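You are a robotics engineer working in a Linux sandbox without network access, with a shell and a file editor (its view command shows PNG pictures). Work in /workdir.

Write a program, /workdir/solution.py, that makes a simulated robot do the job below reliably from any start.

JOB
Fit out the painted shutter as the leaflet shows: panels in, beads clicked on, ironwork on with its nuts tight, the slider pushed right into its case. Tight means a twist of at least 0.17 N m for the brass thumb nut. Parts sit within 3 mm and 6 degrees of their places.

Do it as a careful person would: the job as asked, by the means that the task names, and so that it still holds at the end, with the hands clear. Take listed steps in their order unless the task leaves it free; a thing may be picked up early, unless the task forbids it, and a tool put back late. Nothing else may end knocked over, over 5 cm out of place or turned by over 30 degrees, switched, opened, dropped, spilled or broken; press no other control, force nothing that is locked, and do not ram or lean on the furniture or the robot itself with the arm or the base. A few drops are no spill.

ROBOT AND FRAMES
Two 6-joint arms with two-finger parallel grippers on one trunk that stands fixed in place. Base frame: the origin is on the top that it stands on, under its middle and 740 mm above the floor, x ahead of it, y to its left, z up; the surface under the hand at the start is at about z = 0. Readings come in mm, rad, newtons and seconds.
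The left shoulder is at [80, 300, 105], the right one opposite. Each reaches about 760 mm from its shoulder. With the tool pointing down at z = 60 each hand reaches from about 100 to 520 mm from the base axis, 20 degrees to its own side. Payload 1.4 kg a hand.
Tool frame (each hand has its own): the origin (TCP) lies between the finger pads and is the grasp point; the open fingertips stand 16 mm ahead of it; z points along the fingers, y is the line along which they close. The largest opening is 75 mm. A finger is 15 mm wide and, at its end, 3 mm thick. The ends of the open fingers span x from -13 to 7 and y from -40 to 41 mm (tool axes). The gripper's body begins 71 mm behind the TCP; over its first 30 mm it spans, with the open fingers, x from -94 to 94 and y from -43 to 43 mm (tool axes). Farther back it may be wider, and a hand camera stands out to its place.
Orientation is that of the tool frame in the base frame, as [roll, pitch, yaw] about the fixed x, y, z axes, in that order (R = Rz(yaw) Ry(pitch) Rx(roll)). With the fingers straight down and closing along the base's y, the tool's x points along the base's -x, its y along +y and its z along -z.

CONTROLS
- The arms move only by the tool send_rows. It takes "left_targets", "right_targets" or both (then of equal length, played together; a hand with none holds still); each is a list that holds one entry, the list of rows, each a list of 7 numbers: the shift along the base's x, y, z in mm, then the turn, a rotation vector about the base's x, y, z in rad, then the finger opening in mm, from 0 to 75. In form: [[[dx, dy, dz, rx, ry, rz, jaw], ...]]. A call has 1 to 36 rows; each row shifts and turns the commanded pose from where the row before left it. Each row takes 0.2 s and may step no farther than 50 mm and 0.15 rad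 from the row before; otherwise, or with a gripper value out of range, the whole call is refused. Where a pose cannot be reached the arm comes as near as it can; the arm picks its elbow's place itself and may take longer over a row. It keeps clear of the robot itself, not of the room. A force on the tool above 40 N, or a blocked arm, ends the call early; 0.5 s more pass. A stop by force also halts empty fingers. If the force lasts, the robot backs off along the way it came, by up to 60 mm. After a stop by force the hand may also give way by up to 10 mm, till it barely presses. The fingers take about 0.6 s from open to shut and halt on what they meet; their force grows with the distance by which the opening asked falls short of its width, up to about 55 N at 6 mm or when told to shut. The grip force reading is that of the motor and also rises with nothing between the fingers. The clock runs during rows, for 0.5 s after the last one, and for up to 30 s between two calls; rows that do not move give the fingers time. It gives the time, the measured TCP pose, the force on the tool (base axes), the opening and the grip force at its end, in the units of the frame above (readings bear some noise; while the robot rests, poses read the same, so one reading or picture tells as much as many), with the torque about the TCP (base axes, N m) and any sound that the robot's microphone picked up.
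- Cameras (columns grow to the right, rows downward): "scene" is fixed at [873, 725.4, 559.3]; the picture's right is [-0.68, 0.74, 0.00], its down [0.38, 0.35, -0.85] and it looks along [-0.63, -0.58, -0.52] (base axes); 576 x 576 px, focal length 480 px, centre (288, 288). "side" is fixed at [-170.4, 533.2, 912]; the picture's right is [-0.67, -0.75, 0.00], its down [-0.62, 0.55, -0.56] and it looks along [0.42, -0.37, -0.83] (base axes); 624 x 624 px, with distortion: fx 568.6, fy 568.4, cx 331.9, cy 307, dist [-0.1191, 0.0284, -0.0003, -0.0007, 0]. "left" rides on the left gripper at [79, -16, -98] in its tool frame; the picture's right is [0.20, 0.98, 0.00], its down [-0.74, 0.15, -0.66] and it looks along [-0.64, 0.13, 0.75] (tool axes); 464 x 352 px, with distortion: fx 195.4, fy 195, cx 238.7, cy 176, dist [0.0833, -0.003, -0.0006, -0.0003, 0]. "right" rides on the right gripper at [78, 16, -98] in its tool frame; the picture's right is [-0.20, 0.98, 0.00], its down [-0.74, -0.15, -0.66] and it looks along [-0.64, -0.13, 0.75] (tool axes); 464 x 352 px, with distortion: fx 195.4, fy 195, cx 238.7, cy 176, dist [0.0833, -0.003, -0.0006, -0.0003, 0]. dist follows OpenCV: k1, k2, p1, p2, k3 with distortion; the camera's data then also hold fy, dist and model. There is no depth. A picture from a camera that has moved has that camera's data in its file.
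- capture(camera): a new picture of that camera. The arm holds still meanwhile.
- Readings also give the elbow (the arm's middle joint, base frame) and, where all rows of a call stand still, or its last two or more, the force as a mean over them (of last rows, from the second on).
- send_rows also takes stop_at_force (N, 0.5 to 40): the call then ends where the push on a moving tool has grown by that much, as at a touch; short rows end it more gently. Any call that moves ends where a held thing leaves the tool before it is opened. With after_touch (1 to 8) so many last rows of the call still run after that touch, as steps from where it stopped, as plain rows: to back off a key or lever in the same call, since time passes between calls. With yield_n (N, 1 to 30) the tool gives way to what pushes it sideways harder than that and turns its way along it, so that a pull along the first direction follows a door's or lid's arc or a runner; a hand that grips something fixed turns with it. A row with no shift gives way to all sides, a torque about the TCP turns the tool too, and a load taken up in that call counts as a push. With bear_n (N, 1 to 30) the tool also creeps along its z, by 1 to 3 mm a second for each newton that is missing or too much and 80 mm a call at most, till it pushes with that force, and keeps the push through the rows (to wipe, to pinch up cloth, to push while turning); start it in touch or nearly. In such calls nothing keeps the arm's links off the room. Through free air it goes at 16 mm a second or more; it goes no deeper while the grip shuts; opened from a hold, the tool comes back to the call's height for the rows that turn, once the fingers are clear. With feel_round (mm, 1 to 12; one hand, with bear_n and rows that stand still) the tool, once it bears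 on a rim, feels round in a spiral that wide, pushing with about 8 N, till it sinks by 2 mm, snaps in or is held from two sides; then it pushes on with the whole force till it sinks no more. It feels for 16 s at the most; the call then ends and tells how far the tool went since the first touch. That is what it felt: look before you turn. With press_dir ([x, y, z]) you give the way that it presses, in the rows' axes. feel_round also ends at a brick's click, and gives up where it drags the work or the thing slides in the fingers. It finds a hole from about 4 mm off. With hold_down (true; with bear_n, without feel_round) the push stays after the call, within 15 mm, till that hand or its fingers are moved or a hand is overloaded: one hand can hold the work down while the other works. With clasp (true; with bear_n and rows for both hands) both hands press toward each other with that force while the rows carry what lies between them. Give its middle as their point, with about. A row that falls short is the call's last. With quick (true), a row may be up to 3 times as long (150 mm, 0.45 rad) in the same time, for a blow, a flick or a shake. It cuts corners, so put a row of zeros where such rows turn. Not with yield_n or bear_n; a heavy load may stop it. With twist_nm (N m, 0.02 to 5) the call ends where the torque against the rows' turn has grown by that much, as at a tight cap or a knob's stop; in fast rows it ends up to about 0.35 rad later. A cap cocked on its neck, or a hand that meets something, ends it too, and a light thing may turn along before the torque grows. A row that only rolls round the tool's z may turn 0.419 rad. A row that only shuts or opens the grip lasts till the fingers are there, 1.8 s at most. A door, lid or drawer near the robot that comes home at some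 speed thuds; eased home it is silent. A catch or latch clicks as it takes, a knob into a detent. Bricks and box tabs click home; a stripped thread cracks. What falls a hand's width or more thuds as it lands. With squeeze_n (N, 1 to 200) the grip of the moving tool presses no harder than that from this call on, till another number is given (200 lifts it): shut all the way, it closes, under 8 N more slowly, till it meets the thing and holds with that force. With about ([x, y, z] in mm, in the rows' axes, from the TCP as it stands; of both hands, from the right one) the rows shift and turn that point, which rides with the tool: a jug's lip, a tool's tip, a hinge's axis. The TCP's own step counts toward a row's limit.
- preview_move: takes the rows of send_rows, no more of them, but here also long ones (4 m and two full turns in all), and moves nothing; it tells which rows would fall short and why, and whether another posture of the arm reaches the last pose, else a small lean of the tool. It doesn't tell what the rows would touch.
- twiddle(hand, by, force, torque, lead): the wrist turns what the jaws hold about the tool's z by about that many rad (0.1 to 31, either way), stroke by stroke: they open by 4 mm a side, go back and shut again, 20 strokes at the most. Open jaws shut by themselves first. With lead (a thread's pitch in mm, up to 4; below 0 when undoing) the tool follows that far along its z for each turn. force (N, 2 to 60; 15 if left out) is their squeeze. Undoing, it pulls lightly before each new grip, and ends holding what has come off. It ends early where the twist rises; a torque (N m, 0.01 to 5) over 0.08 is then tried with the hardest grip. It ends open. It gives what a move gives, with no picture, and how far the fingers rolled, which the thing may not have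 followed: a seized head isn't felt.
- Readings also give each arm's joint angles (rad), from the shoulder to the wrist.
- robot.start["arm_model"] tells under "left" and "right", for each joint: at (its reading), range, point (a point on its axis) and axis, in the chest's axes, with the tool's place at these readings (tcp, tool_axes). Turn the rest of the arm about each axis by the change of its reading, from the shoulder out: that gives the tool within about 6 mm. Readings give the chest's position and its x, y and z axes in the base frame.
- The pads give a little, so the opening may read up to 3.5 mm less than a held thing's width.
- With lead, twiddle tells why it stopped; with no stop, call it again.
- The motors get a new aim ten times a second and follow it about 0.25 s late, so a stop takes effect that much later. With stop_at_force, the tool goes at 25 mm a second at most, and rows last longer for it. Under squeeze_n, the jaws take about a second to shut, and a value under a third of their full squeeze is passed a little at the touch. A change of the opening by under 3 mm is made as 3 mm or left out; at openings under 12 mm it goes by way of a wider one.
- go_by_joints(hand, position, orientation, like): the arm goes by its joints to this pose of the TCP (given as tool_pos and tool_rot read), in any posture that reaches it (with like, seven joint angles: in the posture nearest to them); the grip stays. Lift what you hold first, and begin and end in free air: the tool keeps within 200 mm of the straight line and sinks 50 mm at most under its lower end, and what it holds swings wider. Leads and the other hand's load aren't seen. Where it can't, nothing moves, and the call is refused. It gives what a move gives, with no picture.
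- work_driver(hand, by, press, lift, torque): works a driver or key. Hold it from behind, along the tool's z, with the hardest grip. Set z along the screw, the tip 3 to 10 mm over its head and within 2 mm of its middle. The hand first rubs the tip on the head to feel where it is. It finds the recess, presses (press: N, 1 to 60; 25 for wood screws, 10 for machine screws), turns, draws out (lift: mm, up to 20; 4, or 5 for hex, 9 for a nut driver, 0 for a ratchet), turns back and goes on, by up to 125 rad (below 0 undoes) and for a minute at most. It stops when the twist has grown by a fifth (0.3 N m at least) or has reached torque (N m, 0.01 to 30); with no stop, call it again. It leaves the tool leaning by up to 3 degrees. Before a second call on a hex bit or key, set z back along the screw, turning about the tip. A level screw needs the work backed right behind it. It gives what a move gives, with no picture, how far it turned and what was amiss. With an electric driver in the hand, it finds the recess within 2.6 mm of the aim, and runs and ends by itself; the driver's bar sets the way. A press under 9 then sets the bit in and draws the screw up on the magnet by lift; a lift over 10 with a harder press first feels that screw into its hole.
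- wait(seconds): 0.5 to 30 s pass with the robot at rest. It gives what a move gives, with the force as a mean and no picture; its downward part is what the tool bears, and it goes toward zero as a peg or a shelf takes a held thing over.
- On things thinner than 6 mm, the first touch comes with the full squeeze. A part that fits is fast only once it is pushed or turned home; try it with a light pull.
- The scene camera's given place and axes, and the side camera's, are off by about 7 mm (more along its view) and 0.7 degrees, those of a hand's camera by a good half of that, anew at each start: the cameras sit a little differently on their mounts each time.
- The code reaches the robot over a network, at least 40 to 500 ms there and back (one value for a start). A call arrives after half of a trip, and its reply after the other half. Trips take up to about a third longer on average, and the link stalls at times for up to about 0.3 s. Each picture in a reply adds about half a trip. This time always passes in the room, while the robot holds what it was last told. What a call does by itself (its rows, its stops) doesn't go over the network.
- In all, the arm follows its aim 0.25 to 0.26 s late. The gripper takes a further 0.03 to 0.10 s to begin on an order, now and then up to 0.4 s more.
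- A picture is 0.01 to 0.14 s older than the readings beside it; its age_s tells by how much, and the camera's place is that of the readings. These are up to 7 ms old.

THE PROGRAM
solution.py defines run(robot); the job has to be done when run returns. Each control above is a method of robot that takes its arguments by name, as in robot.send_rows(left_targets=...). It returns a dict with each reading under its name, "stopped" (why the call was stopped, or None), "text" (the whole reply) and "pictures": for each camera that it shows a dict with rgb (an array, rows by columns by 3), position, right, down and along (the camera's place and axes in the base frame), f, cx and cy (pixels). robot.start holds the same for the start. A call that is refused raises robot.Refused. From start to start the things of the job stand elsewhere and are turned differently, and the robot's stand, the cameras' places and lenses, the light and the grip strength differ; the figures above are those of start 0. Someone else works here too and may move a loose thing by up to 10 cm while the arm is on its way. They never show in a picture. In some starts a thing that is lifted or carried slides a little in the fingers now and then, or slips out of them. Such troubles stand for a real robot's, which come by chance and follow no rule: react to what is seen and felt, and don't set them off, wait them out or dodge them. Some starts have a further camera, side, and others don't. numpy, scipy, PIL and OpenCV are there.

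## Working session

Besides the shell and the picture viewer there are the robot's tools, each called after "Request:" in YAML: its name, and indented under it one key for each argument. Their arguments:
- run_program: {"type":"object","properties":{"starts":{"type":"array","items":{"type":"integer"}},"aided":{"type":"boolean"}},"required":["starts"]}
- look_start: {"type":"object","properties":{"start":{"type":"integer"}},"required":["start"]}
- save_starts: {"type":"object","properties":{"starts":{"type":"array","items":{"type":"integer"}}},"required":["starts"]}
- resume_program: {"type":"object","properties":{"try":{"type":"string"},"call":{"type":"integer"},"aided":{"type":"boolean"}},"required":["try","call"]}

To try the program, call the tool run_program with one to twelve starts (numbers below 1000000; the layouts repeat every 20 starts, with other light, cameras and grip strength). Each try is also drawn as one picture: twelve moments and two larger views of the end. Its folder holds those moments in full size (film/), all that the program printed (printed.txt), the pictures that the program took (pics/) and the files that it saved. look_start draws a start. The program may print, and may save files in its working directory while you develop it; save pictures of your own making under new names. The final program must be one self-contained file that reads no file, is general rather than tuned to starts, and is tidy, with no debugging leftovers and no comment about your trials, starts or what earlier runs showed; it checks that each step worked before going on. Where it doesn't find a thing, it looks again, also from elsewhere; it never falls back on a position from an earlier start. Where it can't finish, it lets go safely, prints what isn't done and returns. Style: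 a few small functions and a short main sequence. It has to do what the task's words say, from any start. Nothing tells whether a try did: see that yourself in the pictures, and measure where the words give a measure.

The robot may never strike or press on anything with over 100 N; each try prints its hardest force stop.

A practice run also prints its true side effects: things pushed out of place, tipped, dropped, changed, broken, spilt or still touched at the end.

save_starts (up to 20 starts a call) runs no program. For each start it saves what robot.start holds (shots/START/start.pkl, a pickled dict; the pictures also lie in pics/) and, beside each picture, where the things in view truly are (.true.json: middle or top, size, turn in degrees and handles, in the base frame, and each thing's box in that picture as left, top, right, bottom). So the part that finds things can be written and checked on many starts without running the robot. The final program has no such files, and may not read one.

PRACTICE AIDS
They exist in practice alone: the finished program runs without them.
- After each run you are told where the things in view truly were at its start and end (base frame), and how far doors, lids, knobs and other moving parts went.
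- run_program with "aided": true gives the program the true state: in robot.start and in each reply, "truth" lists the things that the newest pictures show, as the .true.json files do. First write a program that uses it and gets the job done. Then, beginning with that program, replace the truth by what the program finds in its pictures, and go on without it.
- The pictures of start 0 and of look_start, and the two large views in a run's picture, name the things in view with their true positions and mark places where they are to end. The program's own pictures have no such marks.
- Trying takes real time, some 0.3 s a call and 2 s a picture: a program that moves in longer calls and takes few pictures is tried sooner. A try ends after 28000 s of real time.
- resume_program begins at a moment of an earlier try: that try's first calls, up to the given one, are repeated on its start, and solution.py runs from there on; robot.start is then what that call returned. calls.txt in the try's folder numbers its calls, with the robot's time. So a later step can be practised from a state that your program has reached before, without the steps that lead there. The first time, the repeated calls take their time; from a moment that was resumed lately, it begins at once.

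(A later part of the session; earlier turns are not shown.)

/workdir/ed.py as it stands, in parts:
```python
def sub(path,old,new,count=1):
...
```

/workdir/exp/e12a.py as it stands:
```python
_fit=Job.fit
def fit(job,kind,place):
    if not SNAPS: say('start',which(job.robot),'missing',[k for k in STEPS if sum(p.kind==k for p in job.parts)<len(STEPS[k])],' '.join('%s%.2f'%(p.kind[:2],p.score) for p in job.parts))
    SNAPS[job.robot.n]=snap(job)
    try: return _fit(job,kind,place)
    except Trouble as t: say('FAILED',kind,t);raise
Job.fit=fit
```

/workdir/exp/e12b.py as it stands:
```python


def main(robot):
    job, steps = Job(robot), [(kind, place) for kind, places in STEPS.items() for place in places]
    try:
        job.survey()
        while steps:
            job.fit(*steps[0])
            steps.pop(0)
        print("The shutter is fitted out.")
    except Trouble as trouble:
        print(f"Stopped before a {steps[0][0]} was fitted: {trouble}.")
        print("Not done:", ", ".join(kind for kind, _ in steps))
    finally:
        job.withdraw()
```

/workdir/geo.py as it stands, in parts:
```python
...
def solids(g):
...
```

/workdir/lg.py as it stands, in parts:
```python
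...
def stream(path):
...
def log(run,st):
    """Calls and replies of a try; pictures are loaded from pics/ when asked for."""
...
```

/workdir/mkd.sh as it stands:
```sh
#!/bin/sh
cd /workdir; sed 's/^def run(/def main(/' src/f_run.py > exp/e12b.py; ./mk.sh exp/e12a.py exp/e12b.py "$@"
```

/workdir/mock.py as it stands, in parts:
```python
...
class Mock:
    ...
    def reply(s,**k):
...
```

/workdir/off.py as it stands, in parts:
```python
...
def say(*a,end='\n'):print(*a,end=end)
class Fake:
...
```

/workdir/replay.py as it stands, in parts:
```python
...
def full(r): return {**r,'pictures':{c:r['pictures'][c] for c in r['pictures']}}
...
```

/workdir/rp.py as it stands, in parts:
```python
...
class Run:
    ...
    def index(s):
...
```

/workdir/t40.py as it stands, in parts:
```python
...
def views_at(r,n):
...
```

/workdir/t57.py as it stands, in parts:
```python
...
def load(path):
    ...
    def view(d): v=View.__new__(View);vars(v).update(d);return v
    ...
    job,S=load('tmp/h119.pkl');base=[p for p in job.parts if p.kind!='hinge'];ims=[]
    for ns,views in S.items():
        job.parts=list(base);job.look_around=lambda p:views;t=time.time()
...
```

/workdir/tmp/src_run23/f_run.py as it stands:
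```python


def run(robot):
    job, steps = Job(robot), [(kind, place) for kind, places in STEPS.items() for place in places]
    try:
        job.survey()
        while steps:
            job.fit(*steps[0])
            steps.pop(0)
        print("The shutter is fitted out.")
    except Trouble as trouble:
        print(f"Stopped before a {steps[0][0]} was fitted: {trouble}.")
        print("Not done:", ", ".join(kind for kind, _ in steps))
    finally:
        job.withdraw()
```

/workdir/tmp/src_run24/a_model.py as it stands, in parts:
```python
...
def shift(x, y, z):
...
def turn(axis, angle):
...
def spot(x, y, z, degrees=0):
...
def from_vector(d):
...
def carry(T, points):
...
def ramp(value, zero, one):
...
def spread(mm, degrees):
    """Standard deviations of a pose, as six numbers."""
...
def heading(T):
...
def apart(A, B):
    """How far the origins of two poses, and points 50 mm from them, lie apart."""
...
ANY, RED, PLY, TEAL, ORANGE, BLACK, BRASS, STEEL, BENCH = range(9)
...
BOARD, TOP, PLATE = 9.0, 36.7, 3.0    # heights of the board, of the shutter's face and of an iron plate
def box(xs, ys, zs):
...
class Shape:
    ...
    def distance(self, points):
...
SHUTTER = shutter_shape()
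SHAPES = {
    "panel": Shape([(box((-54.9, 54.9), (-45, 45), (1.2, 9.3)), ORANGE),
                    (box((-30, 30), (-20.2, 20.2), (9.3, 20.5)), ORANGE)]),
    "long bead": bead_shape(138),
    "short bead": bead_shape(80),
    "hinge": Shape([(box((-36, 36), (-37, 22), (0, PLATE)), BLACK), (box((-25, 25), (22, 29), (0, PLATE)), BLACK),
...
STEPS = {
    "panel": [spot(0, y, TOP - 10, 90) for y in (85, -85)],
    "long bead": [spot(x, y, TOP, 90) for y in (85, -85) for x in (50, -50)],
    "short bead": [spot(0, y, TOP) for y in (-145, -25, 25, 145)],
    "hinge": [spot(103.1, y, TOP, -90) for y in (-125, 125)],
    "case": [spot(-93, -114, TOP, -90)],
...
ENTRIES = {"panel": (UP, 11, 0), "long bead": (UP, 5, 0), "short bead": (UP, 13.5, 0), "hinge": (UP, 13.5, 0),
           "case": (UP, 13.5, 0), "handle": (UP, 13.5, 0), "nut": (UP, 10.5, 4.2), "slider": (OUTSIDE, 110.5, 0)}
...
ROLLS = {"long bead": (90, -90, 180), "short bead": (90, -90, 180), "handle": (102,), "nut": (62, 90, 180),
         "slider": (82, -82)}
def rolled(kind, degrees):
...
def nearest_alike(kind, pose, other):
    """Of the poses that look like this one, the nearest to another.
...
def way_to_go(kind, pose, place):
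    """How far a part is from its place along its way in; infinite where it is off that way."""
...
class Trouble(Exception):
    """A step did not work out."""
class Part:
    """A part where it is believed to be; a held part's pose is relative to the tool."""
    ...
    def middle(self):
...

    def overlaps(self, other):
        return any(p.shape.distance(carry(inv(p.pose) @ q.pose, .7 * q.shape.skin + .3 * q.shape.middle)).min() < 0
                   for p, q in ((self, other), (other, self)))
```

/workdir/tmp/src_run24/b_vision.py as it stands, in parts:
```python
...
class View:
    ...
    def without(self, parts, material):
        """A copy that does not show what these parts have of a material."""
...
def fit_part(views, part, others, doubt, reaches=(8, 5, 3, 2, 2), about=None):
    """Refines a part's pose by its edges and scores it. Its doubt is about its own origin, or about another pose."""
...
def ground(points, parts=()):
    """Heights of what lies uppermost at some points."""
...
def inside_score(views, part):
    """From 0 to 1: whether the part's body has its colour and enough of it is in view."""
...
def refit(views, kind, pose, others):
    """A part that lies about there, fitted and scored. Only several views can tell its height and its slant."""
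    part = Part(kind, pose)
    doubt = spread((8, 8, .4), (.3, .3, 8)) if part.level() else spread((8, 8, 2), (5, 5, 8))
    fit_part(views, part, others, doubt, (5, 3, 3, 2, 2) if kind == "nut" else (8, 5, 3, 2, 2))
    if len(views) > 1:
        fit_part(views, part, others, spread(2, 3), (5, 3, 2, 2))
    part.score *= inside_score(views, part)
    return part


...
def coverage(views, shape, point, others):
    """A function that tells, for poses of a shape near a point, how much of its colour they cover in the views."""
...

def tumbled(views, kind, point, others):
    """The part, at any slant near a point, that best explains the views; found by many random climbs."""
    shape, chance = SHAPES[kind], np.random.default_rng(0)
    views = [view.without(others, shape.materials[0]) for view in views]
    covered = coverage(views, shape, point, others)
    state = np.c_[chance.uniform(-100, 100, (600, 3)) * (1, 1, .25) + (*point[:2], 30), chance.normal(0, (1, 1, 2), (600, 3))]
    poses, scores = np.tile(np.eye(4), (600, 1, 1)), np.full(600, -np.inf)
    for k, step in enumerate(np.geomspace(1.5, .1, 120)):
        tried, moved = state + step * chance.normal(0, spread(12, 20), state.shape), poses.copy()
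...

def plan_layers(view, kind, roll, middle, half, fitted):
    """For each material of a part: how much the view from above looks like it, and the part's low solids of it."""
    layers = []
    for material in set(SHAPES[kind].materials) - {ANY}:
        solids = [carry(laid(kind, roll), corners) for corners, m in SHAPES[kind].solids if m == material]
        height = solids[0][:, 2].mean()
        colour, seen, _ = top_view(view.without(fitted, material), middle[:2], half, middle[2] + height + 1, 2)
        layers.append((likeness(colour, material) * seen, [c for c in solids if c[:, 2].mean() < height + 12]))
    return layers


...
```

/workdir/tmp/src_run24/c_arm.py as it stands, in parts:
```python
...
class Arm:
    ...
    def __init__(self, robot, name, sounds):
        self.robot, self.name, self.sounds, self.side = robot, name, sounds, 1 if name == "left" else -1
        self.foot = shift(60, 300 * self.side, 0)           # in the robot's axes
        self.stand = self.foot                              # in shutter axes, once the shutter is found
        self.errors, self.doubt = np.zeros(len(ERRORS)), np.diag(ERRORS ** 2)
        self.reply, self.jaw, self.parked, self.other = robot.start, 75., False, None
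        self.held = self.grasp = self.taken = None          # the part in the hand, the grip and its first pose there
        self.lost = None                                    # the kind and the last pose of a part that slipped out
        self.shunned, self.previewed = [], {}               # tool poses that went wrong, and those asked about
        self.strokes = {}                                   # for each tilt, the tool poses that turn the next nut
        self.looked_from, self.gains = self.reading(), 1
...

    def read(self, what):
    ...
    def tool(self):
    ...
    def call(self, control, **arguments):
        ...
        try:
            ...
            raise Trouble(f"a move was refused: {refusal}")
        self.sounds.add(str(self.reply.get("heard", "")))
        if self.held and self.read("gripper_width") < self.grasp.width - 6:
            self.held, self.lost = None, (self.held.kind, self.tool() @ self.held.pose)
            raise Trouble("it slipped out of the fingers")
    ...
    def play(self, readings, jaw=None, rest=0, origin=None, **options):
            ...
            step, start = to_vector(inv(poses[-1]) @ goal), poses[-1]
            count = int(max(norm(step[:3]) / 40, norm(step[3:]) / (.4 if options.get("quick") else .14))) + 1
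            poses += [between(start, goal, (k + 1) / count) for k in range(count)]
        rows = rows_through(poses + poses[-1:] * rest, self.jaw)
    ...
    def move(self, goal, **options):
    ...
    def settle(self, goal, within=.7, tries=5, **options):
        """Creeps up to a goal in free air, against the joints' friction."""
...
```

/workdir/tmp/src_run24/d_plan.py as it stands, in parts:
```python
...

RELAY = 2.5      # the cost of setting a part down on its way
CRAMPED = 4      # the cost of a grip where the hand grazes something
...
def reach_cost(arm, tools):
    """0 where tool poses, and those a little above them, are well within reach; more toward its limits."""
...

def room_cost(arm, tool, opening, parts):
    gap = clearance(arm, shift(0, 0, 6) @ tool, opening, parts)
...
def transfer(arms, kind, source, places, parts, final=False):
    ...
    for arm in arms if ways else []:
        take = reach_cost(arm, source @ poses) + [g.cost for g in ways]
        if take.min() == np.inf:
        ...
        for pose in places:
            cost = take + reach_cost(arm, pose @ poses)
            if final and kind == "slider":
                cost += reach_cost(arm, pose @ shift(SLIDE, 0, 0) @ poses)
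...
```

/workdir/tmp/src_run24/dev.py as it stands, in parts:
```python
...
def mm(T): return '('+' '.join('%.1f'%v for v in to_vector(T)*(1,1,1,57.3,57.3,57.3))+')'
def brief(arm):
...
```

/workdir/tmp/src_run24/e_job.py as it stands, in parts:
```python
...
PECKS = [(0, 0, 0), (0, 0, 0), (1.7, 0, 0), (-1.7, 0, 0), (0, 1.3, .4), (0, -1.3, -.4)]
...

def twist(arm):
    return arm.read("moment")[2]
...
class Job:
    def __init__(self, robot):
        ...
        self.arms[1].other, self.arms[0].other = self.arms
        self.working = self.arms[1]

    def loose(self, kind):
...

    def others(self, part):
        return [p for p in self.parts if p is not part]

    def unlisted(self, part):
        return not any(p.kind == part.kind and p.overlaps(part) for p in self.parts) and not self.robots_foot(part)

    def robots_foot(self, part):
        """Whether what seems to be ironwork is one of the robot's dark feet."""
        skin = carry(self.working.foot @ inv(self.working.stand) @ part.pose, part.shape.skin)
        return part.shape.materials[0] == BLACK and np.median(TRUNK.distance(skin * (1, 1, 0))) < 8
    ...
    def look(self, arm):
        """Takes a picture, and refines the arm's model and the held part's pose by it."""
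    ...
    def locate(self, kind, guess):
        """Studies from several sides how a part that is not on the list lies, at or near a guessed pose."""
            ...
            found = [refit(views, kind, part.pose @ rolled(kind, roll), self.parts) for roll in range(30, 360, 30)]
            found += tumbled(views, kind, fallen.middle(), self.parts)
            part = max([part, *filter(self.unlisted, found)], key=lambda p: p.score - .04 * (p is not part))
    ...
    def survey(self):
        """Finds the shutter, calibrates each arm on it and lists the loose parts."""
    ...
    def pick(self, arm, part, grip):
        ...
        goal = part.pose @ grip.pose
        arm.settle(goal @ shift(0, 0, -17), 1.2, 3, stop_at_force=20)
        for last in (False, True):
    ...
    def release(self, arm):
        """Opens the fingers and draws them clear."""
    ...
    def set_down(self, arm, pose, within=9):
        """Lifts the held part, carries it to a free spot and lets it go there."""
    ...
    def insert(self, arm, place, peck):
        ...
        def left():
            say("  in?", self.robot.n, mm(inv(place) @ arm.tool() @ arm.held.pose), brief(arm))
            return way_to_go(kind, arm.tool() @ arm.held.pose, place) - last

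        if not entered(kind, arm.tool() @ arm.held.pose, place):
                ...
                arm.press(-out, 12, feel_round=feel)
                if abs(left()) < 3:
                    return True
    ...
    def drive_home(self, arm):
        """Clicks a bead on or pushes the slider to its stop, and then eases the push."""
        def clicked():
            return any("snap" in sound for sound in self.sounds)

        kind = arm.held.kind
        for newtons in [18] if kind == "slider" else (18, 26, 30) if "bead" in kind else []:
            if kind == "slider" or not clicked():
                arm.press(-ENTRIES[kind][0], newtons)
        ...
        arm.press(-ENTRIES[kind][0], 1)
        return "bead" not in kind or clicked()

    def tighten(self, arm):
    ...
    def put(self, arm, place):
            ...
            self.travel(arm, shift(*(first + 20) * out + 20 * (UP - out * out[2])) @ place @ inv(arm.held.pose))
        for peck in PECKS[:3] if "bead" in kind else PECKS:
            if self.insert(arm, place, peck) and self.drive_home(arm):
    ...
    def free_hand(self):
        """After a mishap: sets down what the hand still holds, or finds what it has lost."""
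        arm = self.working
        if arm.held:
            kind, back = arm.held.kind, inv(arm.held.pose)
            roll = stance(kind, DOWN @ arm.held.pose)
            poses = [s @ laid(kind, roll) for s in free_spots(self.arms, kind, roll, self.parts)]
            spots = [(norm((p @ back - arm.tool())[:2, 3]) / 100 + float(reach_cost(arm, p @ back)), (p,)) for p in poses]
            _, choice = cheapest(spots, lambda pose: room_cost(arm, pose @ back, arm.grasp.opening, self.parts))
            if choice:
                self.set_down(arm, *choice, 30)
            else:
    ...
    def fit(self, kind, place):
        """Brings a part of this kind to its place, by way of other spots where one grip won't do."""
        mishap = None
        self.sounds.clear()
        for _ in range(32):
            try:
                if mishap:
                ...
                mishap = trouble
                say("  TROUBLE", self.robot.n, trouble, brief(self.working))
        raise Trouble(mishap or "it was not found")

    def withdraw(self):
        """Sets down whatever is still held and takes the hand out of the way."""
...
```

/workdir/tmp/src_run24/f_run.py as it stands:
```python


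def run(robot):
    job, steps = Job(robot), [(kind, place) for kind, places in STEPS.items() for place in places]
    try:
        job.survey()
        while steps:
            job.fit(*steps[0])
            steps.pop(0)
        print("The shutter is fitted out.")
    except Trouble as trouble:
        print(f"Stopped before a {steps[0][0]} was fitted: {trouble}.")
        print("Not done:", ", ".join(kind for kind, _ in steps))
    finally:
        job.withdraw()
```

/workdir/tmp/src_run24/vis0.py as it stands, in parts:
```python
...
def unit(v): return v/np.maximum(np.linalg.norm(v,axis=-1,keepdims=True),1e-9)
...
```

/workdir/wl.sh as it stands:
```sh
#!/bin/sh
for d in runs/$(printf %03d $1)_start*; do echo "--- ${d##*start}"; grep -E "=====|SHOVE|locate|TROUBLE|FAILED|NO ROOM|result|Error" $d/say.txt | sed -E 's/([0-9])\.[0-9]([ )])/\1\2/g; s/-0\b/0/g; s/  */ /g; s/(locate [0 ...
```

```bash
cd /workdir && cat ed.py | head -12; python - <<'E'
from ed import *
# vision
sub(B,'''    part.score *= inside_score(views, part)
    return part
''','''    sunk = -np.percentile(SHUTTER.distance(carry(part.pose, part.shape.skin)), 25)
    part.score *= inside_score(views, part) * ramp(sunk, 7, 3)
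    return part
''')
s=open(B).read()
a=s.index('def tumbled(');b=s.index('def plan_layers(')
s=s[:a]+'''def climb(covered, kind, point):
    """Unlike poses of a part near a point that cover much of its colour, found by many random climbs."""
    chance, leads = np.random.default_rng(0), []
    state = np.c_[chance.uniform(-100, 100, (600, 3)) * (1, 1, .25) + (*point[:2], 30), chance.normal(0, (1, 1, 2), (600, 3))]
    poses, scores = np.tile(np.eye(4), (600, 1, 1)), np.full(600, -np.inf)
    for k, step in enumerate(np.geomspace(1.5, .1, 120)):
        tried, moved = state + step * chance.normal(0, spread(12, 20), state.shape), poses.copy()
        moved[:, :3, :3] = Rotation.from_rotvec(tried[:, 3:]).as_matrix()
        moved[:, :3, 3] = tried[:, :3] - moved[:, :3, :3] @ SHAPES[kind].middle
        score = covered(moved)
        better = score > scores
        state[better], poses[better], scores[better] = tried[better], moved[better], score[better]
        if k == 20:    # all go on from the best spots, each in its own turn
            state[:, :3], scores[:] = chance.choice(state[np.argsort(-scores)[:20], :3], 600), -np.inf
    for pose in poses[np.argsort(-scores)[:300]]:
        if len(leads) < 16 and all(apart(nearest_alike(kind, pose, lead), lead) > 16 for lead in leads):
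            leads.append(pose)
    return leads


def tumbled(views, kind, point, others):
    """Parts, at any slant near a point, that explain the views well."""
    shape, chance = SHAPES[kind], np.random.default_rng(0)
    views = [view.without(others, shape.materials[0]) for view in views]
    covered, pivot = coverage(views, shape, point, others), shift(*shape.solids[0][0].mean(0))
    leads = climb(covered, kind, point)

    def fitted(pose):
        part = refit(views, kind, fit_part(views, Part(kind, pose), others, spread(5, 10), (8, 6, 4)).pose, others)
        part.score *= ramp(covered(part.pose[None])[0] / max(covered(leads[0][None])[0], 1), .25, .7)
        return part

    def propped(pose):
        skin = carry(pose, shape.skin)
        return shift(0, 0, (ground(skin, others) - skin[:, 2]).max().clip(0, 10)) @ pose

    found = list(map(fitted, leads))
    for _ in range(2):
        best = max(found, key=lambda p: p.score)
        if best.score < .6:
            found += [fitted(propped(best.pose @ pivot @ spot(0, 0, 0, degrees) @ turn(0, roll) @ inv(pivot)))
                      for degrees in range(0, 360, 90) for roll in (0, .4, -.4, np.pi)]
    best = max(found, key=lambda p: p.score)
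    return [best] + [fitted(best.pose @ from_vector(d)) for d in chance.normal(0, spread(3, 5), (10, 6))]


'''+s[b:]
open(B,'w').write(s)
E
python t57.py | sed -E 's/ 3 [0-9. ]*\(/ (/'; grep -l "tumbled" t*.py | tr '\n' ' '; grep -c -E "locate [0-9.]+ [0-9]+ [a-z ]+[0-9]( [0-9.]+){12}" runs/0*/say.txt | grep -v ":0" | sed 's/runs\///; s/\/say.txt//' | tr '\n' ' '
```

```text
def sub(path,old,new,count=1):
    s=open(path).read();assert s.count(old)>=1,(path,old);open(path,'w').write(s.replace(old,new,count))
A,B,C,D,J=['/workdir/src/'+n for n in('a_model.py','b_vision.py','c_arm.py','d_plan.py','e_job.py')]
  locate 0.49 0 hinge (104.0 -123.6 9.0 -0.0 0.0 -95.6)
32 s
  locate 0.36 0 hinge (169.3 -59.0 12.9 -12.2 2.5 -9.7)
27 s
  locate 0.53 0 hinge (104.6 -121.8 9.3 0.4 -0.1 -94.2)
32 s
  locate 0.61 0 hinge (131.6 -122.3 42.2 -113.1 -110.2 28.8)
23 s
  locate 0.51 0 hinge (129.4 -117.2 31.0 -50.9 12.1 -169.4)
25 s
t40.py t58.py 011_start12:5 011_start13:3 011_start6:3 011_start9:3 012_start14:1 012_start37:3 012_start38:13 013_start11:7 013_start37:2 014_start50:1 016_start52:1 016_start57:1 017_start4:1 023_start96:2 
```

```bash
cd /workdir && python - <<'E'
from ed import *
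sub(B,'''    sunk = -np.percentile(SHUTTER.distance(carry(part.pose, part.shape.skin)), 25)
    part.score *= inside_score(views, part) * ramp(sunk, 7, 3)
''','''    buried = ramp(ground(part.core()) - part.core()[:, 2], 4, 10).mean()
    part.score *= inside_score(views, part) * ramp(buried, .45, .2)
''')
sub(A,'''    def overlaps(self, other):
        return any(p.shape.distance(carry(inv(p.pose) @ q.pose, .7 * q.shape.skin + .3 * q.shape.middle)).min() < 0
                   for p, q in ((self, other), (other, self)))
''','''    def core(self):
        return carry(self.pose, .7 * self.shape.skin + .3 * self.shape.middle)

    def overlaps(self, other):
        return any(p.shape.distance(carry(inv(p.pose), q.core())).min() < 0 for p, q in ((self, other), (other, self)))
''')
sub(B,''', .25, .7)
        return part
''',''', .25, .7)
        part.score *= .7 if part.pose[2, 2] < 0 and kind not in ROLLS else 1    # flat parts seldom turn over
        return part
''')
E
python t57.py | sed -E 's/ 3 [0-9. ]*\(/ (/'; cat t40.py; nproc
```

```text
  locate 0.43 0 hinge (160.0 -150.6 22.0 -0.4 -1.1 -0.7)
30 s
  locate 0.36 0 hinge (169.3 -59.0 12.9 -12.2 2.5 -9.7)
28 s
  locate 0.44 0 hinge (198.1 -117.2 7.6 1.6 1.1 91.6)
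31 s
  locate 0.44 0 hinge (127.9 -119.0 33.5 47.6 -9.2 173.0)
26 s
  locate 0.51 0 hinge (129.4 -117.2 31.0 -50.9 12.1 -169.4)
25 s
"""tumbled on logged locates: run:start:n:kind ..."""
from rp import *
def views_at(r,n):
    ns=[k for k in sorted(r.K) if k<=n and r.K[k]['part'] and np.allclose(r.K[k]['part'][1],r.K[n]['part'][1])][-3:]
    G=[r.get(k) for k in ns];return [g[0] for g in G],G[-1][1],G[-1][2],ns
if __name__=='__main__':
  ims=[];labels=[]
  for a in sys.argv[1:]:
    run,st,n,*xy=map(int,a.split(':'));r=Run(run,st);views,parts,p,ns=views_at(r,n);t=time.time();views=[v.without(parts,p.shape.materials[0]) for v in views]
    F=tumbled(views,p.kind,np.array(xy,float) if xy else p.middle(),parts);b=max(F,key=lambda q:q.score)
    print(a,p.kind,'%.2f'%p.score,'%.1fs'%(time.time()-t),' '.join("%.2f"%q.score for q in F),mm(b.pose))
    for v,k in zip(views,ns):ims.append(detail(v,parts,b,None,w=220,size=(400,300)));labels.append('%d:%d'%(st,k))
  lg.sheet(ims,'v/a.png',cols=3,labels=labels)
2
```

```bash
cd /workdir && cat > t61.py <<'E'
from t57 import *
job,S=load('tmp/h119.pkl');base=[p for p in job.parts if p.kind!='hinge']
TRUE=[from_vector(np.r_[102.5,-121.7,46,np.radians([-18,18,-88.3])])]*3+[from_vector(np.r_[130.3,-122,39.5,np.radians([-22.7,21.8,-89.3])])]*2
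rng=np.random.default_rng(1)
if __name__=='__main__':
  for (ns,views),T in zip(S.items(),TRUE):
    vw=[v.without(base,BLACK) for v in views];cov=coverage(vw,SHAPES['hinge'],T[:3,3],base);L=climb(cov,'hinge',T[:3,3])
    print(ns,sorted(int(apart(T,l)) for l in L)[:6],[mm(l) for l in L[:2]])
    for reaches,dbt in (((8,6,4),spread(5,10)),((14,10,8,6,4),spread(5,10)),((10,10,8,8,6,6,4),spread(10,20))):
        o=[];t=time.time()
        for k in (1,2,3):
            o.append(sum(apart(T,refit(vw,'hinge',fit_part(vw,Part('hinge',T@from_vector(rng.normal(0,k*spread(2,4)))),base,dbt,reaches).pose,base).pose)<3 for _ in range(10)))
        print('  ',reaches,o,'%.2f'%((time.time()-t)/30))
E
python t61.py
```

```text
(1177, 1179, 1181) [64, 80, 81, 91, 94, 108] ['(104.0 -118.8 39.5 -2.1 4.4 137.8)', '(109.3 -120.4 39.0 8.3 8.4 90.8)']
   (8, 6, 4) [np.int64(9), np.int64(3), np.int64(3)] 0.18
   (14, 10, 8, 6, 4) [np.int64(9), np.int64(4), np.int64(1)] 0.23
   (10, 10, 8, 8, 6, 6, 4) [np.int64(10), np.int64(9), np.int64(0)] 0.27
(1194, 1197, 1199) [85, 89, 102, 104, 109, 119] ['(103.1 -122.9 40.1 5.1 5.0 46.2)', '(111.1 -111.5 48.3 -8.0 -6.1 104.0)']
   (8, 6, 4) [np.int64(6), np.int64(2), np.int64(1)] 0.15
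   (14, 10, 8, 6, 4) [np.int64(10), np.int64(6), np.int64(1)] 0.19
   (10, 10, 8, 8, 6, 6, 4) [np.int64(9), np.int64(6), np.int64(3)] 0.22
(1270, 1272, 1274) [63, 81, 97, 101, 111, 118] ['(103.1 -116.0 41.0 10.8 4.5 155.4)', '(100.6 -117.6 40.1 3.9 5.0 136.1)']
   (8, 6, 4) [np.int64(10), np.int64(3), np.int64(2)] 0.19
   (14, 10, 8, 6, 4) [np.int64(10), np.int64(4), np.int64(3)] 0.23
   (10, 10, 8, 8, 6, 6, 4) [np.int64(9), np.int64(7), np.int64(0)] 0.27
(1471, 1474, 1476) [79, 91, 104, 117, 118, 133] ['(128.7 -119.9 31.2 28.8 22.4 82.4)', '(140.1 -123.9 35.2 5.4 4.3 79.4)']
   (8, 6, 4) [np.int64(9), np.int64(2), np.int64(4)] 0.17
   (14, 10, 8, 6, 4) [np.int64(10), np.int64(9), np.int64(3)] 0.20
   (10, 10, 8, 8, 6, 6, 4) [np.int64(10), np.int64(8), np.int64(3)] 0.24
(1574, 1576, 1579) [76, 80, 89, 100, 102, 131] ['(123.8 -116.5 35.4 30.3 27.6 82.8)', '(137.3 -125.4 34.7 8.5 3.2 155.0)']
   (8, 6, 4) [np.int64(3), np.int64(2), np.int64(1)] 0.14
   (14, 10, 8, 6, 4) [np.int64(8), np.int64(1), np.int64(1)] 0.16
   (10, 10, 8, 8, 6, 6, 4) [np.int64(7), np.int64(3), np.int64(1)] 0.19
```

```bash
cd /workdir && python - <<'E'
from ed import *
s=open(B).read()
a=s.index('def tumbled(');b=s.index('def plan_layers(')
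s=s[:a]+'''def tumbled(views, last, others):
    """Ways, at any slant, in which a part may lie near where it last was, that explain the views well."""
    kind, shape, chance = last.kind, last.shape, np.random.default_rng(0)
    views = [view.without(others, shape.materials[0]) for view in views]
    covered, centred = coverage(views, shape, last.middle(), others), shift(*-shape.middle)
    leads = climb(covered, kind, last.middle())

    def fitted(pose):
        pose = fit_part(views, Part(kind, pose), others, spread(8, 16), (10, 10, 8, 6, 6, 4)).pose
        part = refit(views, kind, pose, others)
        part.score *= ramp(covered(part.pose[None])[0] / max(covered(leads[0][None])[0], 1), .25, .7)
        part.score *= .7 if part.pose[2, 2] < 0 and kind not in ROLLS else 1    # flat parts seldom turn over
        return part

    def propped(degrees, slant):
        pose = spot(*carry(leads[0], shape.middle), degrees) @ from_vector([0, 0, 0, *slant]) @ centred
        skin = carry(pose, shape.skin)
        return shift(0, 0, (ground(skin, others) - skin[:, 2]).max().clip(0, 10)) @ pose

    leads += [leads[0] @ inv(centred) @ spot(0, 0, 0, degrees) @ centred @ rolled(kind, roll)
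              for degrees in range(0, 360, 90) for roll in (0, 180)]
    found = list(map(fitted, leads))
    for degrees in sorted(range(-180, 180, 20), key=abs):    # its shadow may have misled the climbs as to its turn
        if max(p.score for p in found) < .6:
            found += [fitted(propped(heading(last.pose) + degrees, slant)) for slant in box((-.4, 0, .4), (-.3, 0, .3), [0])]
    best = max(found, key=lambda p: p.score)
    return [best] + [fitted(best.pose @ from_vector(d)) for d in chance.normal(0, spread(3, 5), (10, 6))]


'''+s[b:]
open(B,'w').write(s)
sub(J,'tumbled(views, kind, fallen.middle(), self.parts)','tumbled(views, fallen, self.parts)')
sub(J,'''    def unlisted(self, part):
        return not any(p.kind == part.kind and p.overlaps(part) for p in self.parts) and not self.robots_foot(part)
''','''    def unlisted(self, part):
        """Whether what is seen is neither a part on the list, nor a better seen one of its colour, nor the robot."""
        alike = [p for p in self.parts
                 if p.kind == part.kind or p.shape.materials[0] == part.shape.materials[0] and p.score > part.score + .15]
        return not any(p.overlaps(part) for p in alike) and not self.robots_foot(part)
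''')
E
python t57.py | sed -E 's/ 3 [0-9. ]*\(/ (/'
```

```text
  locate 0.74 0 hinge (102.4 -121.5 45.7 -18.2 18.3 -88.1)
32 s
  locate 0.50 0 hinge (102.6 -122.1 45.4 -18.7 17.5 -88.4)
63 s
  locate 0.71 0 hinge (102.3 -121.6 45.6 -18.3 18.6 -88.3)
32 s
  locate 0.47 0 hinge (128.6 -117.9 38.0 19.3 22.4 86.0)
63 s
  locate 0.48 0 hinge (122.3 -120.5 41.7 28.8 24.0 88.6)
54 s
```

```bash
cd /workdir && python - <<'E'
from ed import *
sub(B,'''    views = [view.without(others, shape.materials[0]) for view in views]
    covered, centred = coverage(views, shape, last.middle(), others), shift(*-shape.middle)
    leads = climb(covered, kind, last.middle())
''','''    covered = coverage([view.without(others, shape.materials[0]) for view in views], shape, last.middle(), others)
    leads, centred = climb(covered, kind, last.middle()), shift(*-shape.middle)
''')
E
(python t57.py | sed -E 's/ 3 [0-9. ]*\(/ (/') & cat > t62.py <<'E'
"""locate again on logged hard locates"""
from t40 import *
import off,re,glob
off.note_part=lambda *a:None
for run,st in [tuple(map(int,a.split(':'))) for a in sys.argv[1:]]:
    r=Run(run,st);last=None
    for l in open(r.d+'/say.txt'):
        m=re.match(r'  locate ([0-9.]+) (\d+) ([a-z ]+) \d( [0-9.]+){12}',l)
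        if not m or int(m[2]) not in r.K or not r.K[int(m[2])]['part']:continue
        views,parts,p,ns=views_at(r,int(m[2]))
        if last is not None and norm(p.middle()-last)<15:continue
        last=p.middle()
        job=Job(Fake(pickle.load(open('shots/15/start.pkl','rb'))));job.robot.n=0;job.robots_foot=lambda p:False
        for q in parts:q.score=.8
        job.parts=list(parts);job.look_around=lambda p:views;t=time.time();off.say=lambda *a:None
        job.locate(p.kind,spot(*p.pose[:2,3]+10,40,heading(p.pose)+30));q=job.parts[-1]
        print(run,st,m[2],p.kind,'old',m[1],'new',len(job.parts)>len(parts) and '%.2f off %.0f'%(q.score,apart(nearest_alike(p.kind,q.pose,p.pose),p.pose)),mm(q.pose),'%.0fs'%(time.time()-t),flush=True)
E
timeout 540 python t62.py 23:96 17:4 16:52 16:57 14:50 13:11 13:37 12:38 12:14 12:37; wait
```

```text
23 96 69 panel old 0.61 new 0.61 off 0 (30.8 486.7 16.3 114.1 134.7 -6.1) 73s
17 4 444 long bead old 0.84 new 0.84 off 0 (-163.2 -98.8 4.5 -27.0 -24.2 82.1) 18s
16 52 198 long bead old 0.66 new 0.66 off 0 (71.2 -280.5 9.7 -1.9 -1.8 85.8) 18s
16 57 84 panel old 0.46 new 0.46 off 0 (43.2 475.8 4.5 -4.4 3.3 67.8) 76s
14 50 427 hinge old 0.63 new 0.63 off 0 (103.6 124.3 44.9 -15.8 16.6 -90.1) 26s
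  locate 0.72 0 hinge (102.4 -121.8 46.1 -17.9 18.0 -88.3)
36 s
  locate 0.43 0 hinge (102.7 -121.9 45.9 -17.9 17.1 -88.4)
67 s
  locate 0.67 0 hinge (102.5 -121.8 46.0 -17.9 17.9 -88.5)
34 s
  locate 0.46 0 hinge (128.9 -121.2 38.3 -47.3 2.4 -171.2)
71 s
  locate 0.51 0 hinge (128.4 -120.2 35.6 -49.7 7.7 -170.8)
63 sTraceback (most recent call last):
  File "/workdir/t62.py", line 10, in <module>
    views,parts,p,ns=views_at(r,int(m[2]))
                     ~~~~~~~~^^^^^^^^^^^^^
  File "/workdir/t40.py", line 5, in views_at
    G=[r.get(k) for k in ns];return [g[0] for g in G],G[-1][1],G[-1][2],ns
       ~~~~~^^^
  File "/workdir/rp.py", line 6, in get
    k=s.K[n];v=View(s.L[n][2]['pictures'][k['arm']]);v.pose=k['pose'].copy();v.width=k['width'];v.rgb*=k.get('gains',1)
                    ~~~~~~~~~~~~~~~~~~~~~^^^^^^^^^^
  File "/workdir/lg.py", line 40, in __getitem__
    def __getitem__(s,c): return picture(s.d,dict.__getitem__(s,c))
                                 ~~~~~~~^^^^^^^^^^^^^^^^^^^^^^^^^^^
  File "/workdir/lg.py", line 29, in picture
    p=json.load(open(f'{d}/{name}.json'))
                ~~~~^^^^^^^^^^^^^^^^^^^^
FileNotFoundError: [Errno 2] No such file or directory: '/workdir/runs/013_start11/pics/.json'
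```

```bash
cd /workdir && python - <<'E'
from ed import *
sub(B,", 1), .25, .7)",", 1), .15, .5)")
E
sed -i 's/for ns,views in S.items():$/for ns,views in [list(S.items())[int(a)] for a in sys.argv[1:]]:/' t57.py
(python t57.py 1 3| sed -E 's/ 3 [0-9. ]*\(/ (/') & python t57.py 4 | sed -E 's/ 3 [0-9. ]*\(/ (/'; wait
```

```text
  locate 0.69 0 hinge (102.7 -121.9 45.9 -17.9 17.1 -88.4)
28 s
  locate 0.62 0 hinge (130.3 -122.0 39.5 -22.7 21.8 -89.4)
28 s
  locate 0.51 0 hinge (128.4 -120.2 35.6 -49.7 7.7 -170.8)
63 s
```

```bash
cd /workdir && python - <<'E'
from ed import *
# --- knocks
sub(C,'''        self.strokes = {}   ''','''        self.knocks = 0                                     # hard stops in this step; each makes the arm slower
        self.strokes = {}   ''')
sub(C,'''        self.sounds.add(str(self.reply.get("heard", "")))
''','''        self.sounds.add(str(self.reply.get("heard", "")))
        self.knocks += "passed its limit" in str(self.reply["stopped"])
''')
sub(C,'''            count = int(max(norm(step[:3]) / 40, norm(step[3:]) / (.4 if options.get("quick") else .14))) + 1
''','''            count = int(max(norm(step[:3]) / 40 * (1 + self.knocks), norm(step[3:]) / (.4 if "quick" in options else .14))) + 1
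''')
# --- blind spots
sub(D,'''def room_cost(''','''def sight_cost(arm, tools):
    """1 where the hand's camera, at these tool poses, sees no landmark to tell its place by; else 0."""
    x, y, z, _ = np.moveaxis(inv(tools @ arm.mount) @ np.c_[LANDMARKS, np.ones(len(LANDMARKS))].T, -2, 0)
    return 1 - ((abs(x) < z) & (y > -.8 * z) & (y < .35 * z)).any(-1)


def room_cost(''')
sub(D,'''RELAY = 2.5 ''','''LANDMARKS = np.vstack([box((-125, 0, 125), range(-200, 201, 100), [TOP]), box((-150, 229), (-449, 449), [BOARD])])

RELAY = 2.5 ''')
sub(D,"ANY)])\n\nLANDMARKS","ANY)])\nLANDMARKS")
sub(D,"take = reach_cost(arm, source @ poses) + [g.cost for g in ways]","take = reach_cost(arm, source @ poses) + sight_cost(arm, source @ poses) + [g.cost for g in ways]")
sub(D,"cost = take + reach_cost(arm, pose @ poses)\n","cost = take + reach_cost(arm, pose @ poses) + sight_cost(arm, pose @ poses)\n")
# --- job
sub(J,"arm.settle(goal @ shift(0, 0, -17), 1.2, 3, stop_at_force=20)","arm.settle(goal @ shift(*17 * unit(goal[2, :3] * (1, 0, 1))), 1.2, 3, stop_at_force=20)")
sub(J,'''    def others(self, part):''','''    def clicked(self):
        return any("snap" in sound for sound in self.sounds)

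    def others(self, part):''')
sub(J,'''            return way_to_go(kind, arm.tool() @ arm.held.pose, place) - last
''','''            return 0 if "bead" in kind and self.clicked() else way_to_go(kind, arm.tool() @ arm.held.pose, place) - last
''')
sub(J,"if abs(left()) < 3:","if -5 < left() < 3:",2)
sub(J,'''        """Clicks a bead on or pushes the slider to its stop, and then eases the push."""
        def clicked():
            return any("snap" in sound for sound in self.sounds)

''','''        """Clicks a bead on or pushes the slider to its stop, and then eases the push."""
''')
sub(J,'or not clicked():','or not self.clicked():')
sub(J,'''        return "bead" not in kind or clicked()
''','''        if kind == "hinge" and has_rolled(self.look(arm), arm, self.parts):
            raise Trouble("it has missed its stud and rolled in the fingers")
        return "bead" not in kind or self.clicked()
''')
sub(J,'''def twist(arm):''','''def has_rolled(view, arm, parts):
    """Whether the held hinge has rolled about its knuckle, which lets the hand sink as if the hinge went on."""
    knuckle = shift(0, 29.6, 7.6)
    poses = [view.pose @ inv(arm.mount) @ arm.held.pose @ knuckle @ turn(0, -a) @ inv(knuckle) for a in np.arange(0, .6, .07)]
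    fits = [fit_part([view], Part("hinge", pose), parts, spread(1.5, 2)) for pose in poses]
    say("  rolled?", " ".join("%.2f" % p.score for p in fits), mm(max(fits, key=lambda p: p.score).pose))
    return max(fits, key=lambda p: p.score).pose[2, 2] < np.cos(.12)


def twist(arm):''')
sub(J,'for peck in PECKS[:3] if "bead" in kind else PECKS:','for peck in PECKS[:3] if "bead" in kind else itertools.islice(self.pecks, len(PECKS)):')
sub(J,'''        self.working = self.arms[1]
''','''        self.working, self.pecks = self.arms[1], None
''')
sub(J,'''        mishap = None
        self.sounds.clear()
        for _ in range(32):
''','''        mishap, self.pecks = None, itertools.cycle(PECKS)
        self.arms[0].knocks = self.arms[1].knocks = 0
        self.sounds.clear()
        for _ in range(32):
''')
sub(J,'''                say("  TROUBLE", self.robot.n, trouble, brief(self.working))
''','''                say("  TROUBLE", self.robot.n, trouble, brief(self.working))
            if self.working.knocks > 7:
                raise Trouble("the hand keeps running into something")
''')
sub(J,'''        arm = self.working
        if arm.held:
            kind, back''','''        arm = self.working
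        if arm.held and "bead" in arm.held.kind and self.clicked():
            self.release(arm)
        elif arm.held:
            kind, back''')
sub(J,"            if choice:\n                self.set_down(arm, *choice, 30)","            if choice and arm.knocks < 4:\n                self.set_down(arm, *choice, 30)")
E
grep -h -o -i "heard[^/]*" runs/02*/say.txt | cut -c1-60 | sort | uniq -c | sort -rn | head; grep -h -o "'[a-z ]*snap[a-z ]*'" runs/02*/say.txt | sort | uniq -c; cat mock.py | head -70; cat exp/e13.py | head -40
```

```text
     63 heard: snap
      4 heard: snap 
"""dev only: kinematic stand-in for logic tests.  python mock.py START [slip_every]"""
import sys,pickle,copy,os,numpy as np,cv2
sys.path.insert(0,'/workdir')
import solution as S
from solution import *
from t6 import true_parts
from off import frame_truth
RGB=np.array([np.exp(c[0]/.45-(c[1]+c[2])/3)*np.exp([c[1],0,c[2]])-8 for c in COLOURS]);RGB[BENCH]=(110,95,78);RGB[STEEL]=(190,190,195);RGB[BLACK]=(40,40,40)
class Mock:
    class Refused(Exception):pass
    def __init__(s,st,slip=0):
        s.start=pickle.load(open(f'/workdir/shots/{st}/start.pkl','rb'));s.state={k:v for k,v in s.start.items() if k!='pictures'}
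        s.W=shift(*frame_truth(st),0);s.arms={n:Arm(s,n,set()) for n in('left','right')};s.T={n:a.foot@a.reading() for n,a in s.arms.items()}
        s.parts=[Part(k,spot(x,y,ground(np.array([[x,y,0.]]))[0],yaw+(90 if k=='short bead' else 0))) for k,x,y,yaw in true_parts(st)]
        s.parts+=[Part('nut',spot(x,-418,9)) for x in(-25,31,87,143)]
        for p in s.parts:
            if st in(2,19) and p.kind=='short bead' and p.pose[0,3]<-150:p.pose=resting(p.shape,spot(-170,140,0,90)@rolled(p.kind,90),[])[0]
        s.held={n:None for n in s.arms};s.w={n:75. for n in s.arms};s.t=0;s.slip=slip;s.picks=0;s.turned=0;s.rng=np.random.default_rng(st);s.doom=None
    def reply(s,**k):
        for n,T in s.T.items():
            s.state.update({n+'_tool_pos':T[:3,3].tolist(),n+'_tool_rot':Rotation.from_matrix(T[:3,:3]).as_euler('xyz').tolist(),n+'_gripper_width':s.w[n]})
        return {**s.state,'stopped':None,'text':'','time_s':s.t,**k}
    def drop(s,n,tumble=False):
        p=s.held[n][0];s.held[n]=None
        if min(norm((p.pose-q)[:3,3]) for q in STEPS[p.kind])<7 and p.pose[2,2]>.9:
            p.pose=min((v for q in STEPS[p.kind] for v in variants(p.kind,q)),key=lambda v:apart(v,p.pose));return
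        roll=stance(p.kind,p.pose) if not tumble else s.rng.choice((0,*ROLLS.get(p.kind,())))
        print('   mock drop',p.kind,roll,p.middle()) if tumble or roll else 0
        p.pose=resting(p.shape,spot(*p.middle()[:2],0,heading(p.pose)+tumble*s.rng.uniform(-40,40))@laid(p.kind,roll),[q for q in s.parts if q is not p])[-1]
    def send_rows(s,**k):
        n='left' if 'left_targets' in k else 'right';rows=k[n+'_targets'][0];out={};assert 1<=len(rows)<=36
        for r in rows:
            q=3 if k.get('quick') else 1
            if norm(r[:3])>50*q or norm(r[3:6])>.15*q:raise s.Refused('row too long')
            T=s.T[n].copy();T[:3,3]+=r[:3];T[:3,:3]=cv2.Rodrigues(np.array(r[3:6]))[0]@T[:3,:3];s.T[n]=T;s.t+=.2;tool=inv(s.W)@T
            if s.held[n]:
                p=s.held[n][0];q=min(STEPS[p.kind],key=lambda q:norm((q-p.pose)[:3,3]));d=(tool@s.held[n][1]-q)[:3,3];out_,_,last=ENTRIES[p.kind];last=last*(s.turned<1)
                if norm(d)<16 and d@out_<last:T[:3,3]+=out_*(last-d@out_);tool=inv(s.W)@T
            if s.arms[n].slack(inverse(inv(s.arms[n].foot)@T))<-.01:print('   unreachable row',inverse(inv(s.arms[n].foot)@T).round(2))
            if r[6]==0 and not s.held[n]:
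                s.w[n]=0
                for p in s.parts:
                    for g in GRIPS[p.kind]:
                        if norm((p.pose@g.pose-tool)[:3,3])<6 and abs((p.pose@g.pose)[:3,1]@tool[:3,1])>.95:s.held[n]=(p,inv(tool)@p.pose);s.w[n]=g.width-1
                if 'squeeze_n' not in k:
                    s.picks+=1;s.turned=0;s.doom=int(s.rng.integers(3,14)) if s.slip and s.picks%s.slip==0 else None
            elif r[6]>0:
                s.w[n]=r[6]
                if s.held[n]:s.drop(n)
            if s.held[n]:
                s.held[n][0].pose=tool@s.held[n][1]
                if s.doom is not None:
                    s.doom-=1
                    if s.doom<0:s.drop(n,True);s.w[n]=0;s.doom=None;return s.reply(stopped='it left the tool')
                if 'twist_nm' in k:
                    s.turned-=r[5]
                    if s.turned>39:return s.reply(stopped='twist')
        s.state[n+'_moment']=[0,0,.3*(s.turned>39)]
        if k.get('bear_n',0)>17:out['heard']='snap'
        return s.reply(**out)
    def preview_move(s,**k):
        assert len(list(k.values())[0][0])<=36;s.previews=getattr(s,'previews',0)+1;return {'every row is in reach':1,'text':''}
    def twiddle(s,**k):return s.reply(stopped='twist')
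    def capture(s,camera):
        a=s.arms[camera];cam=s.T[camera]@a.given_mount;pic=dict(s.start['pictures'][camera]);pic.update(position=cam[:3,3],right=cam[:3,0],down=cam[:3,1],along=cam[:3,2])
        v=View(pic);u=np.stack(np.meshgrid(np.arange(0,464,2)+.5,np.arange(0,352,2)+.5),-1).reshape(-1,1,2)
        K=np.array([[v.focal[0],0,v.centre[0]],[0,v.focal[1],v.centre[1]],[0,0,1]]);rays=np.c_[cv2.undistortPoints(u,K,v.lens)[:,0],np.ones(len(u))]
        back=inv(cam)@s.W;_,m,nr=cast([(SHUTTER,back)]+[(p.shape,back@p.pose) for p in s.parts],rays)
        im=cv2.resize((RGB[m]*(.7+.35*abs(nr@back[:3,2]))[:,None]).reshape(176,232,3).clip(0,255).astype(np.uint8),(464,352),interpolation=cv2.INTER_LINEAR)
        for f in v.pixels(carry(inv(a.given_mount),a.fingers(s.w[camera]))):cv2.fillPoly(im,[np.rint(16*np.vstack([f,(f[-1,0],400),(f[0,0],400)])).astype(np.int32)],(25,25,25),cv2.LINE_AA,4)
def wall_spots(kind):
    h=SHAPES[kind].radius
    for deg,d,ts in ((0,200,(20,-10,38,-36) if h<50 else (0,12)),(180,200,(-18,5,40) if h<50 else (-10,)),(90,125,(0,60,-70,30,-30)),(-90,125,(0,70,-60,30,-30))):
        yield deg,[spot(0,0,9,deg)@shift(t,d,0) for t in ts]
def wall_test(job,R,cases):
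    done={'short bead':0,'long bead':0}
    for kind,deg,roll,skip in cases:
        try:
            walls=dict(wall_spots(kind))[deg];walls=walls[skip%len(walls):]+walls[:skip%len(walls)];move=None
            for W in walls:
                part=job.next_part(kind,W);others=job.others(part);off=20 if deg==90 else 30
                pts=carry(W,box(np.linspace(-SHAPES[kind].radius,SHAPES[kind].radius,15),(9,20,30,40),(3,12)))
                if min(p.shape.distance(carry(inv(p.pose),pts)).min() for p in others)<8: continue
                cost,move=transfer(job.arms,kind,part.pose,[W@spot(0,off,0,a)@laid(kind,roll*.7) for a in (0,180)],others)
                if cost<12: break
                move=None
            if not move: say('NO ROOM',kind,deg);continue
            arm,grip,pose=move;say('=====',kind,'to wall',deg,roll,'%.1f'%cost,mm(pose));job.pick(arm,part,grip);job.set_down(arm,pose)
            push=min((arm.leaned(W@spot(0,off+26,19,a)@DOWN) for a in (0,90,180)),key=lambda T:float(reach_cost(arm,T))+5*(1+T[2,2])+room_cost(arm,T,0,others))
            job.travel(arm,shift(0,0,45)@push,0);job.look(arm);arm.settle(push);arm.move(shift(*-(off+18)*W[:3,1])@push,stop_at_force=8);arm.move(push);job.rise(arm,40)
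            part.pose=W@spot(0,10,0);part.sure=False;SNAPS[R.n]=snap(job)
            job.fit(kind,STEPS[kind][done[kind]]);done[kind]+=1
        except (Trouble,TypeError) as t:say('FAILED',t);job.free_hand()
S,L='short bead','long bead'
CASES=[[(S,0,0,2),(S,90,90,1)],
       [(L,90,0,2),(L,0,0,0)],[],[]]
def main(R):
    global WALL
    if which(R) not in (4,9): return full(R)
    WALL=3000;job=begin(R);wall_test(job,R,CASES[which(R)%4]);job.park(job.working)
```

```bash
cd /workdir && python - <<'E'
import lg,glob,re,collections
c=collections.Counter()
for f in glob.glob('runs/0[12]*/log.stream'):
    for n,k,r in lg.stream(f):
        if r.get('stopped'):c[re.sub(r'[0-9.]+|left|right','',r['stopped'])[:110]]+=1
for k,v in c.most_common(14):print(v,k)
E
cat > exp/e15.py <<'E'
full=main
FAULT=[]
_insert,_drive,_tighten=Job.insert,Job.drive_home,Job.tighten
def insert(job,arm,place,peck):
    if not FAULT: return _insert(job,arm,place,peck)
    mode,peck=FAULT.pop();say('  INJECT',mode,peck)
    if mode=='miss': return _insert(job,arm,place,peck)
    kind=arm.held.kind;job.look(arm);goal=place@inv(arm.held.pose)@spot(*peck[:2],0,peck[2])
    arm.settle(shift(0,0,ENTRIES[kind][1]+6)@goal,1);arm.move(shift(0,0,ENTRIES[kind][1]-3)@goal,stop_at_force=10);job.release(arm)
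    raise Trouble('let go on purpose')
Job.insert=insert
def main(R):
    global WALL
    WALL=2400;job=Job(R);job.survey();rng=np.random.default_rng(int(abs(R.start['pictures']['scene']['position'][0])*10))
    def fault(mode,lo,hi):
        a=rng.uniform(0,6.28);r=rng.uniform(lo,hi);FAULT[:]=[(mode,(round(r*np.cos(a),1),round(r*np.sin(a),1),0))]
    steps=[('hinge',0,'miss',3,4),('hinge',1,'go',4,22),('case',0,'go',4,16),('handle',0,'go',4,14),('panel',0,'go',5,12)]
    if len(job.loose('short bead'))<4:
        job.locate('short bead',spot(-172,183,0,62))
        if len(job.loose('short bead'))==4:
            job.loose=lambda kind:[p for p in Job.loose(job,kind) if p.pose[1,3]<205];job.fit('short bead',STEPS['short bead'][3]);del job.loose
    for kind,k,*f in steps:
        try: fault(*f);job.fit(kind,STEPS[kind][k])
        except Trouble as t: print('FAILED',kind,t);job.withdraw()
    job.withdraw()
E
./mkd.sh exp/e15.py
```

```text
661 stopped in row  ( hand): the torque grew by the amount asked; the commanded pose is now the measured one
659 stopped in row  ( hand): the force on the tool changed by as much as was asked; the commanded pose now lies on
131 stopped in row  ( hand): the force on the tool passed its limit at  N (the readings are from after the stop); 
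40 stopped in row  ( hand): the held thing  the tool; the commanded pose is now the measured one
37 stopped in row  ( hand): it sank and bears again, or is held from two sides; the commanded pose is now the mea
3 stopped in row  ( hand): the arm was blocked; the commanded pose is now the measured one
1 stopped in row  ( hand): the arm was blocked (hand on something outside); the commanded pose is now the measur
```

```bash
cd /workdir && python - <<'E'
from ed import *
sub(C,'''self.knocks += "passed its limit" in str(self.reply["stopped"])''','''self.knocks += any(words in str(self.reply["stopped"]) for words in ("passed its limit", "blocked"))''')
E
./mkd.sh exp/e15.py; df -h /workdir | tail -1
```

```text
/dev/vda        252G  4.6G   77G   6% /
```

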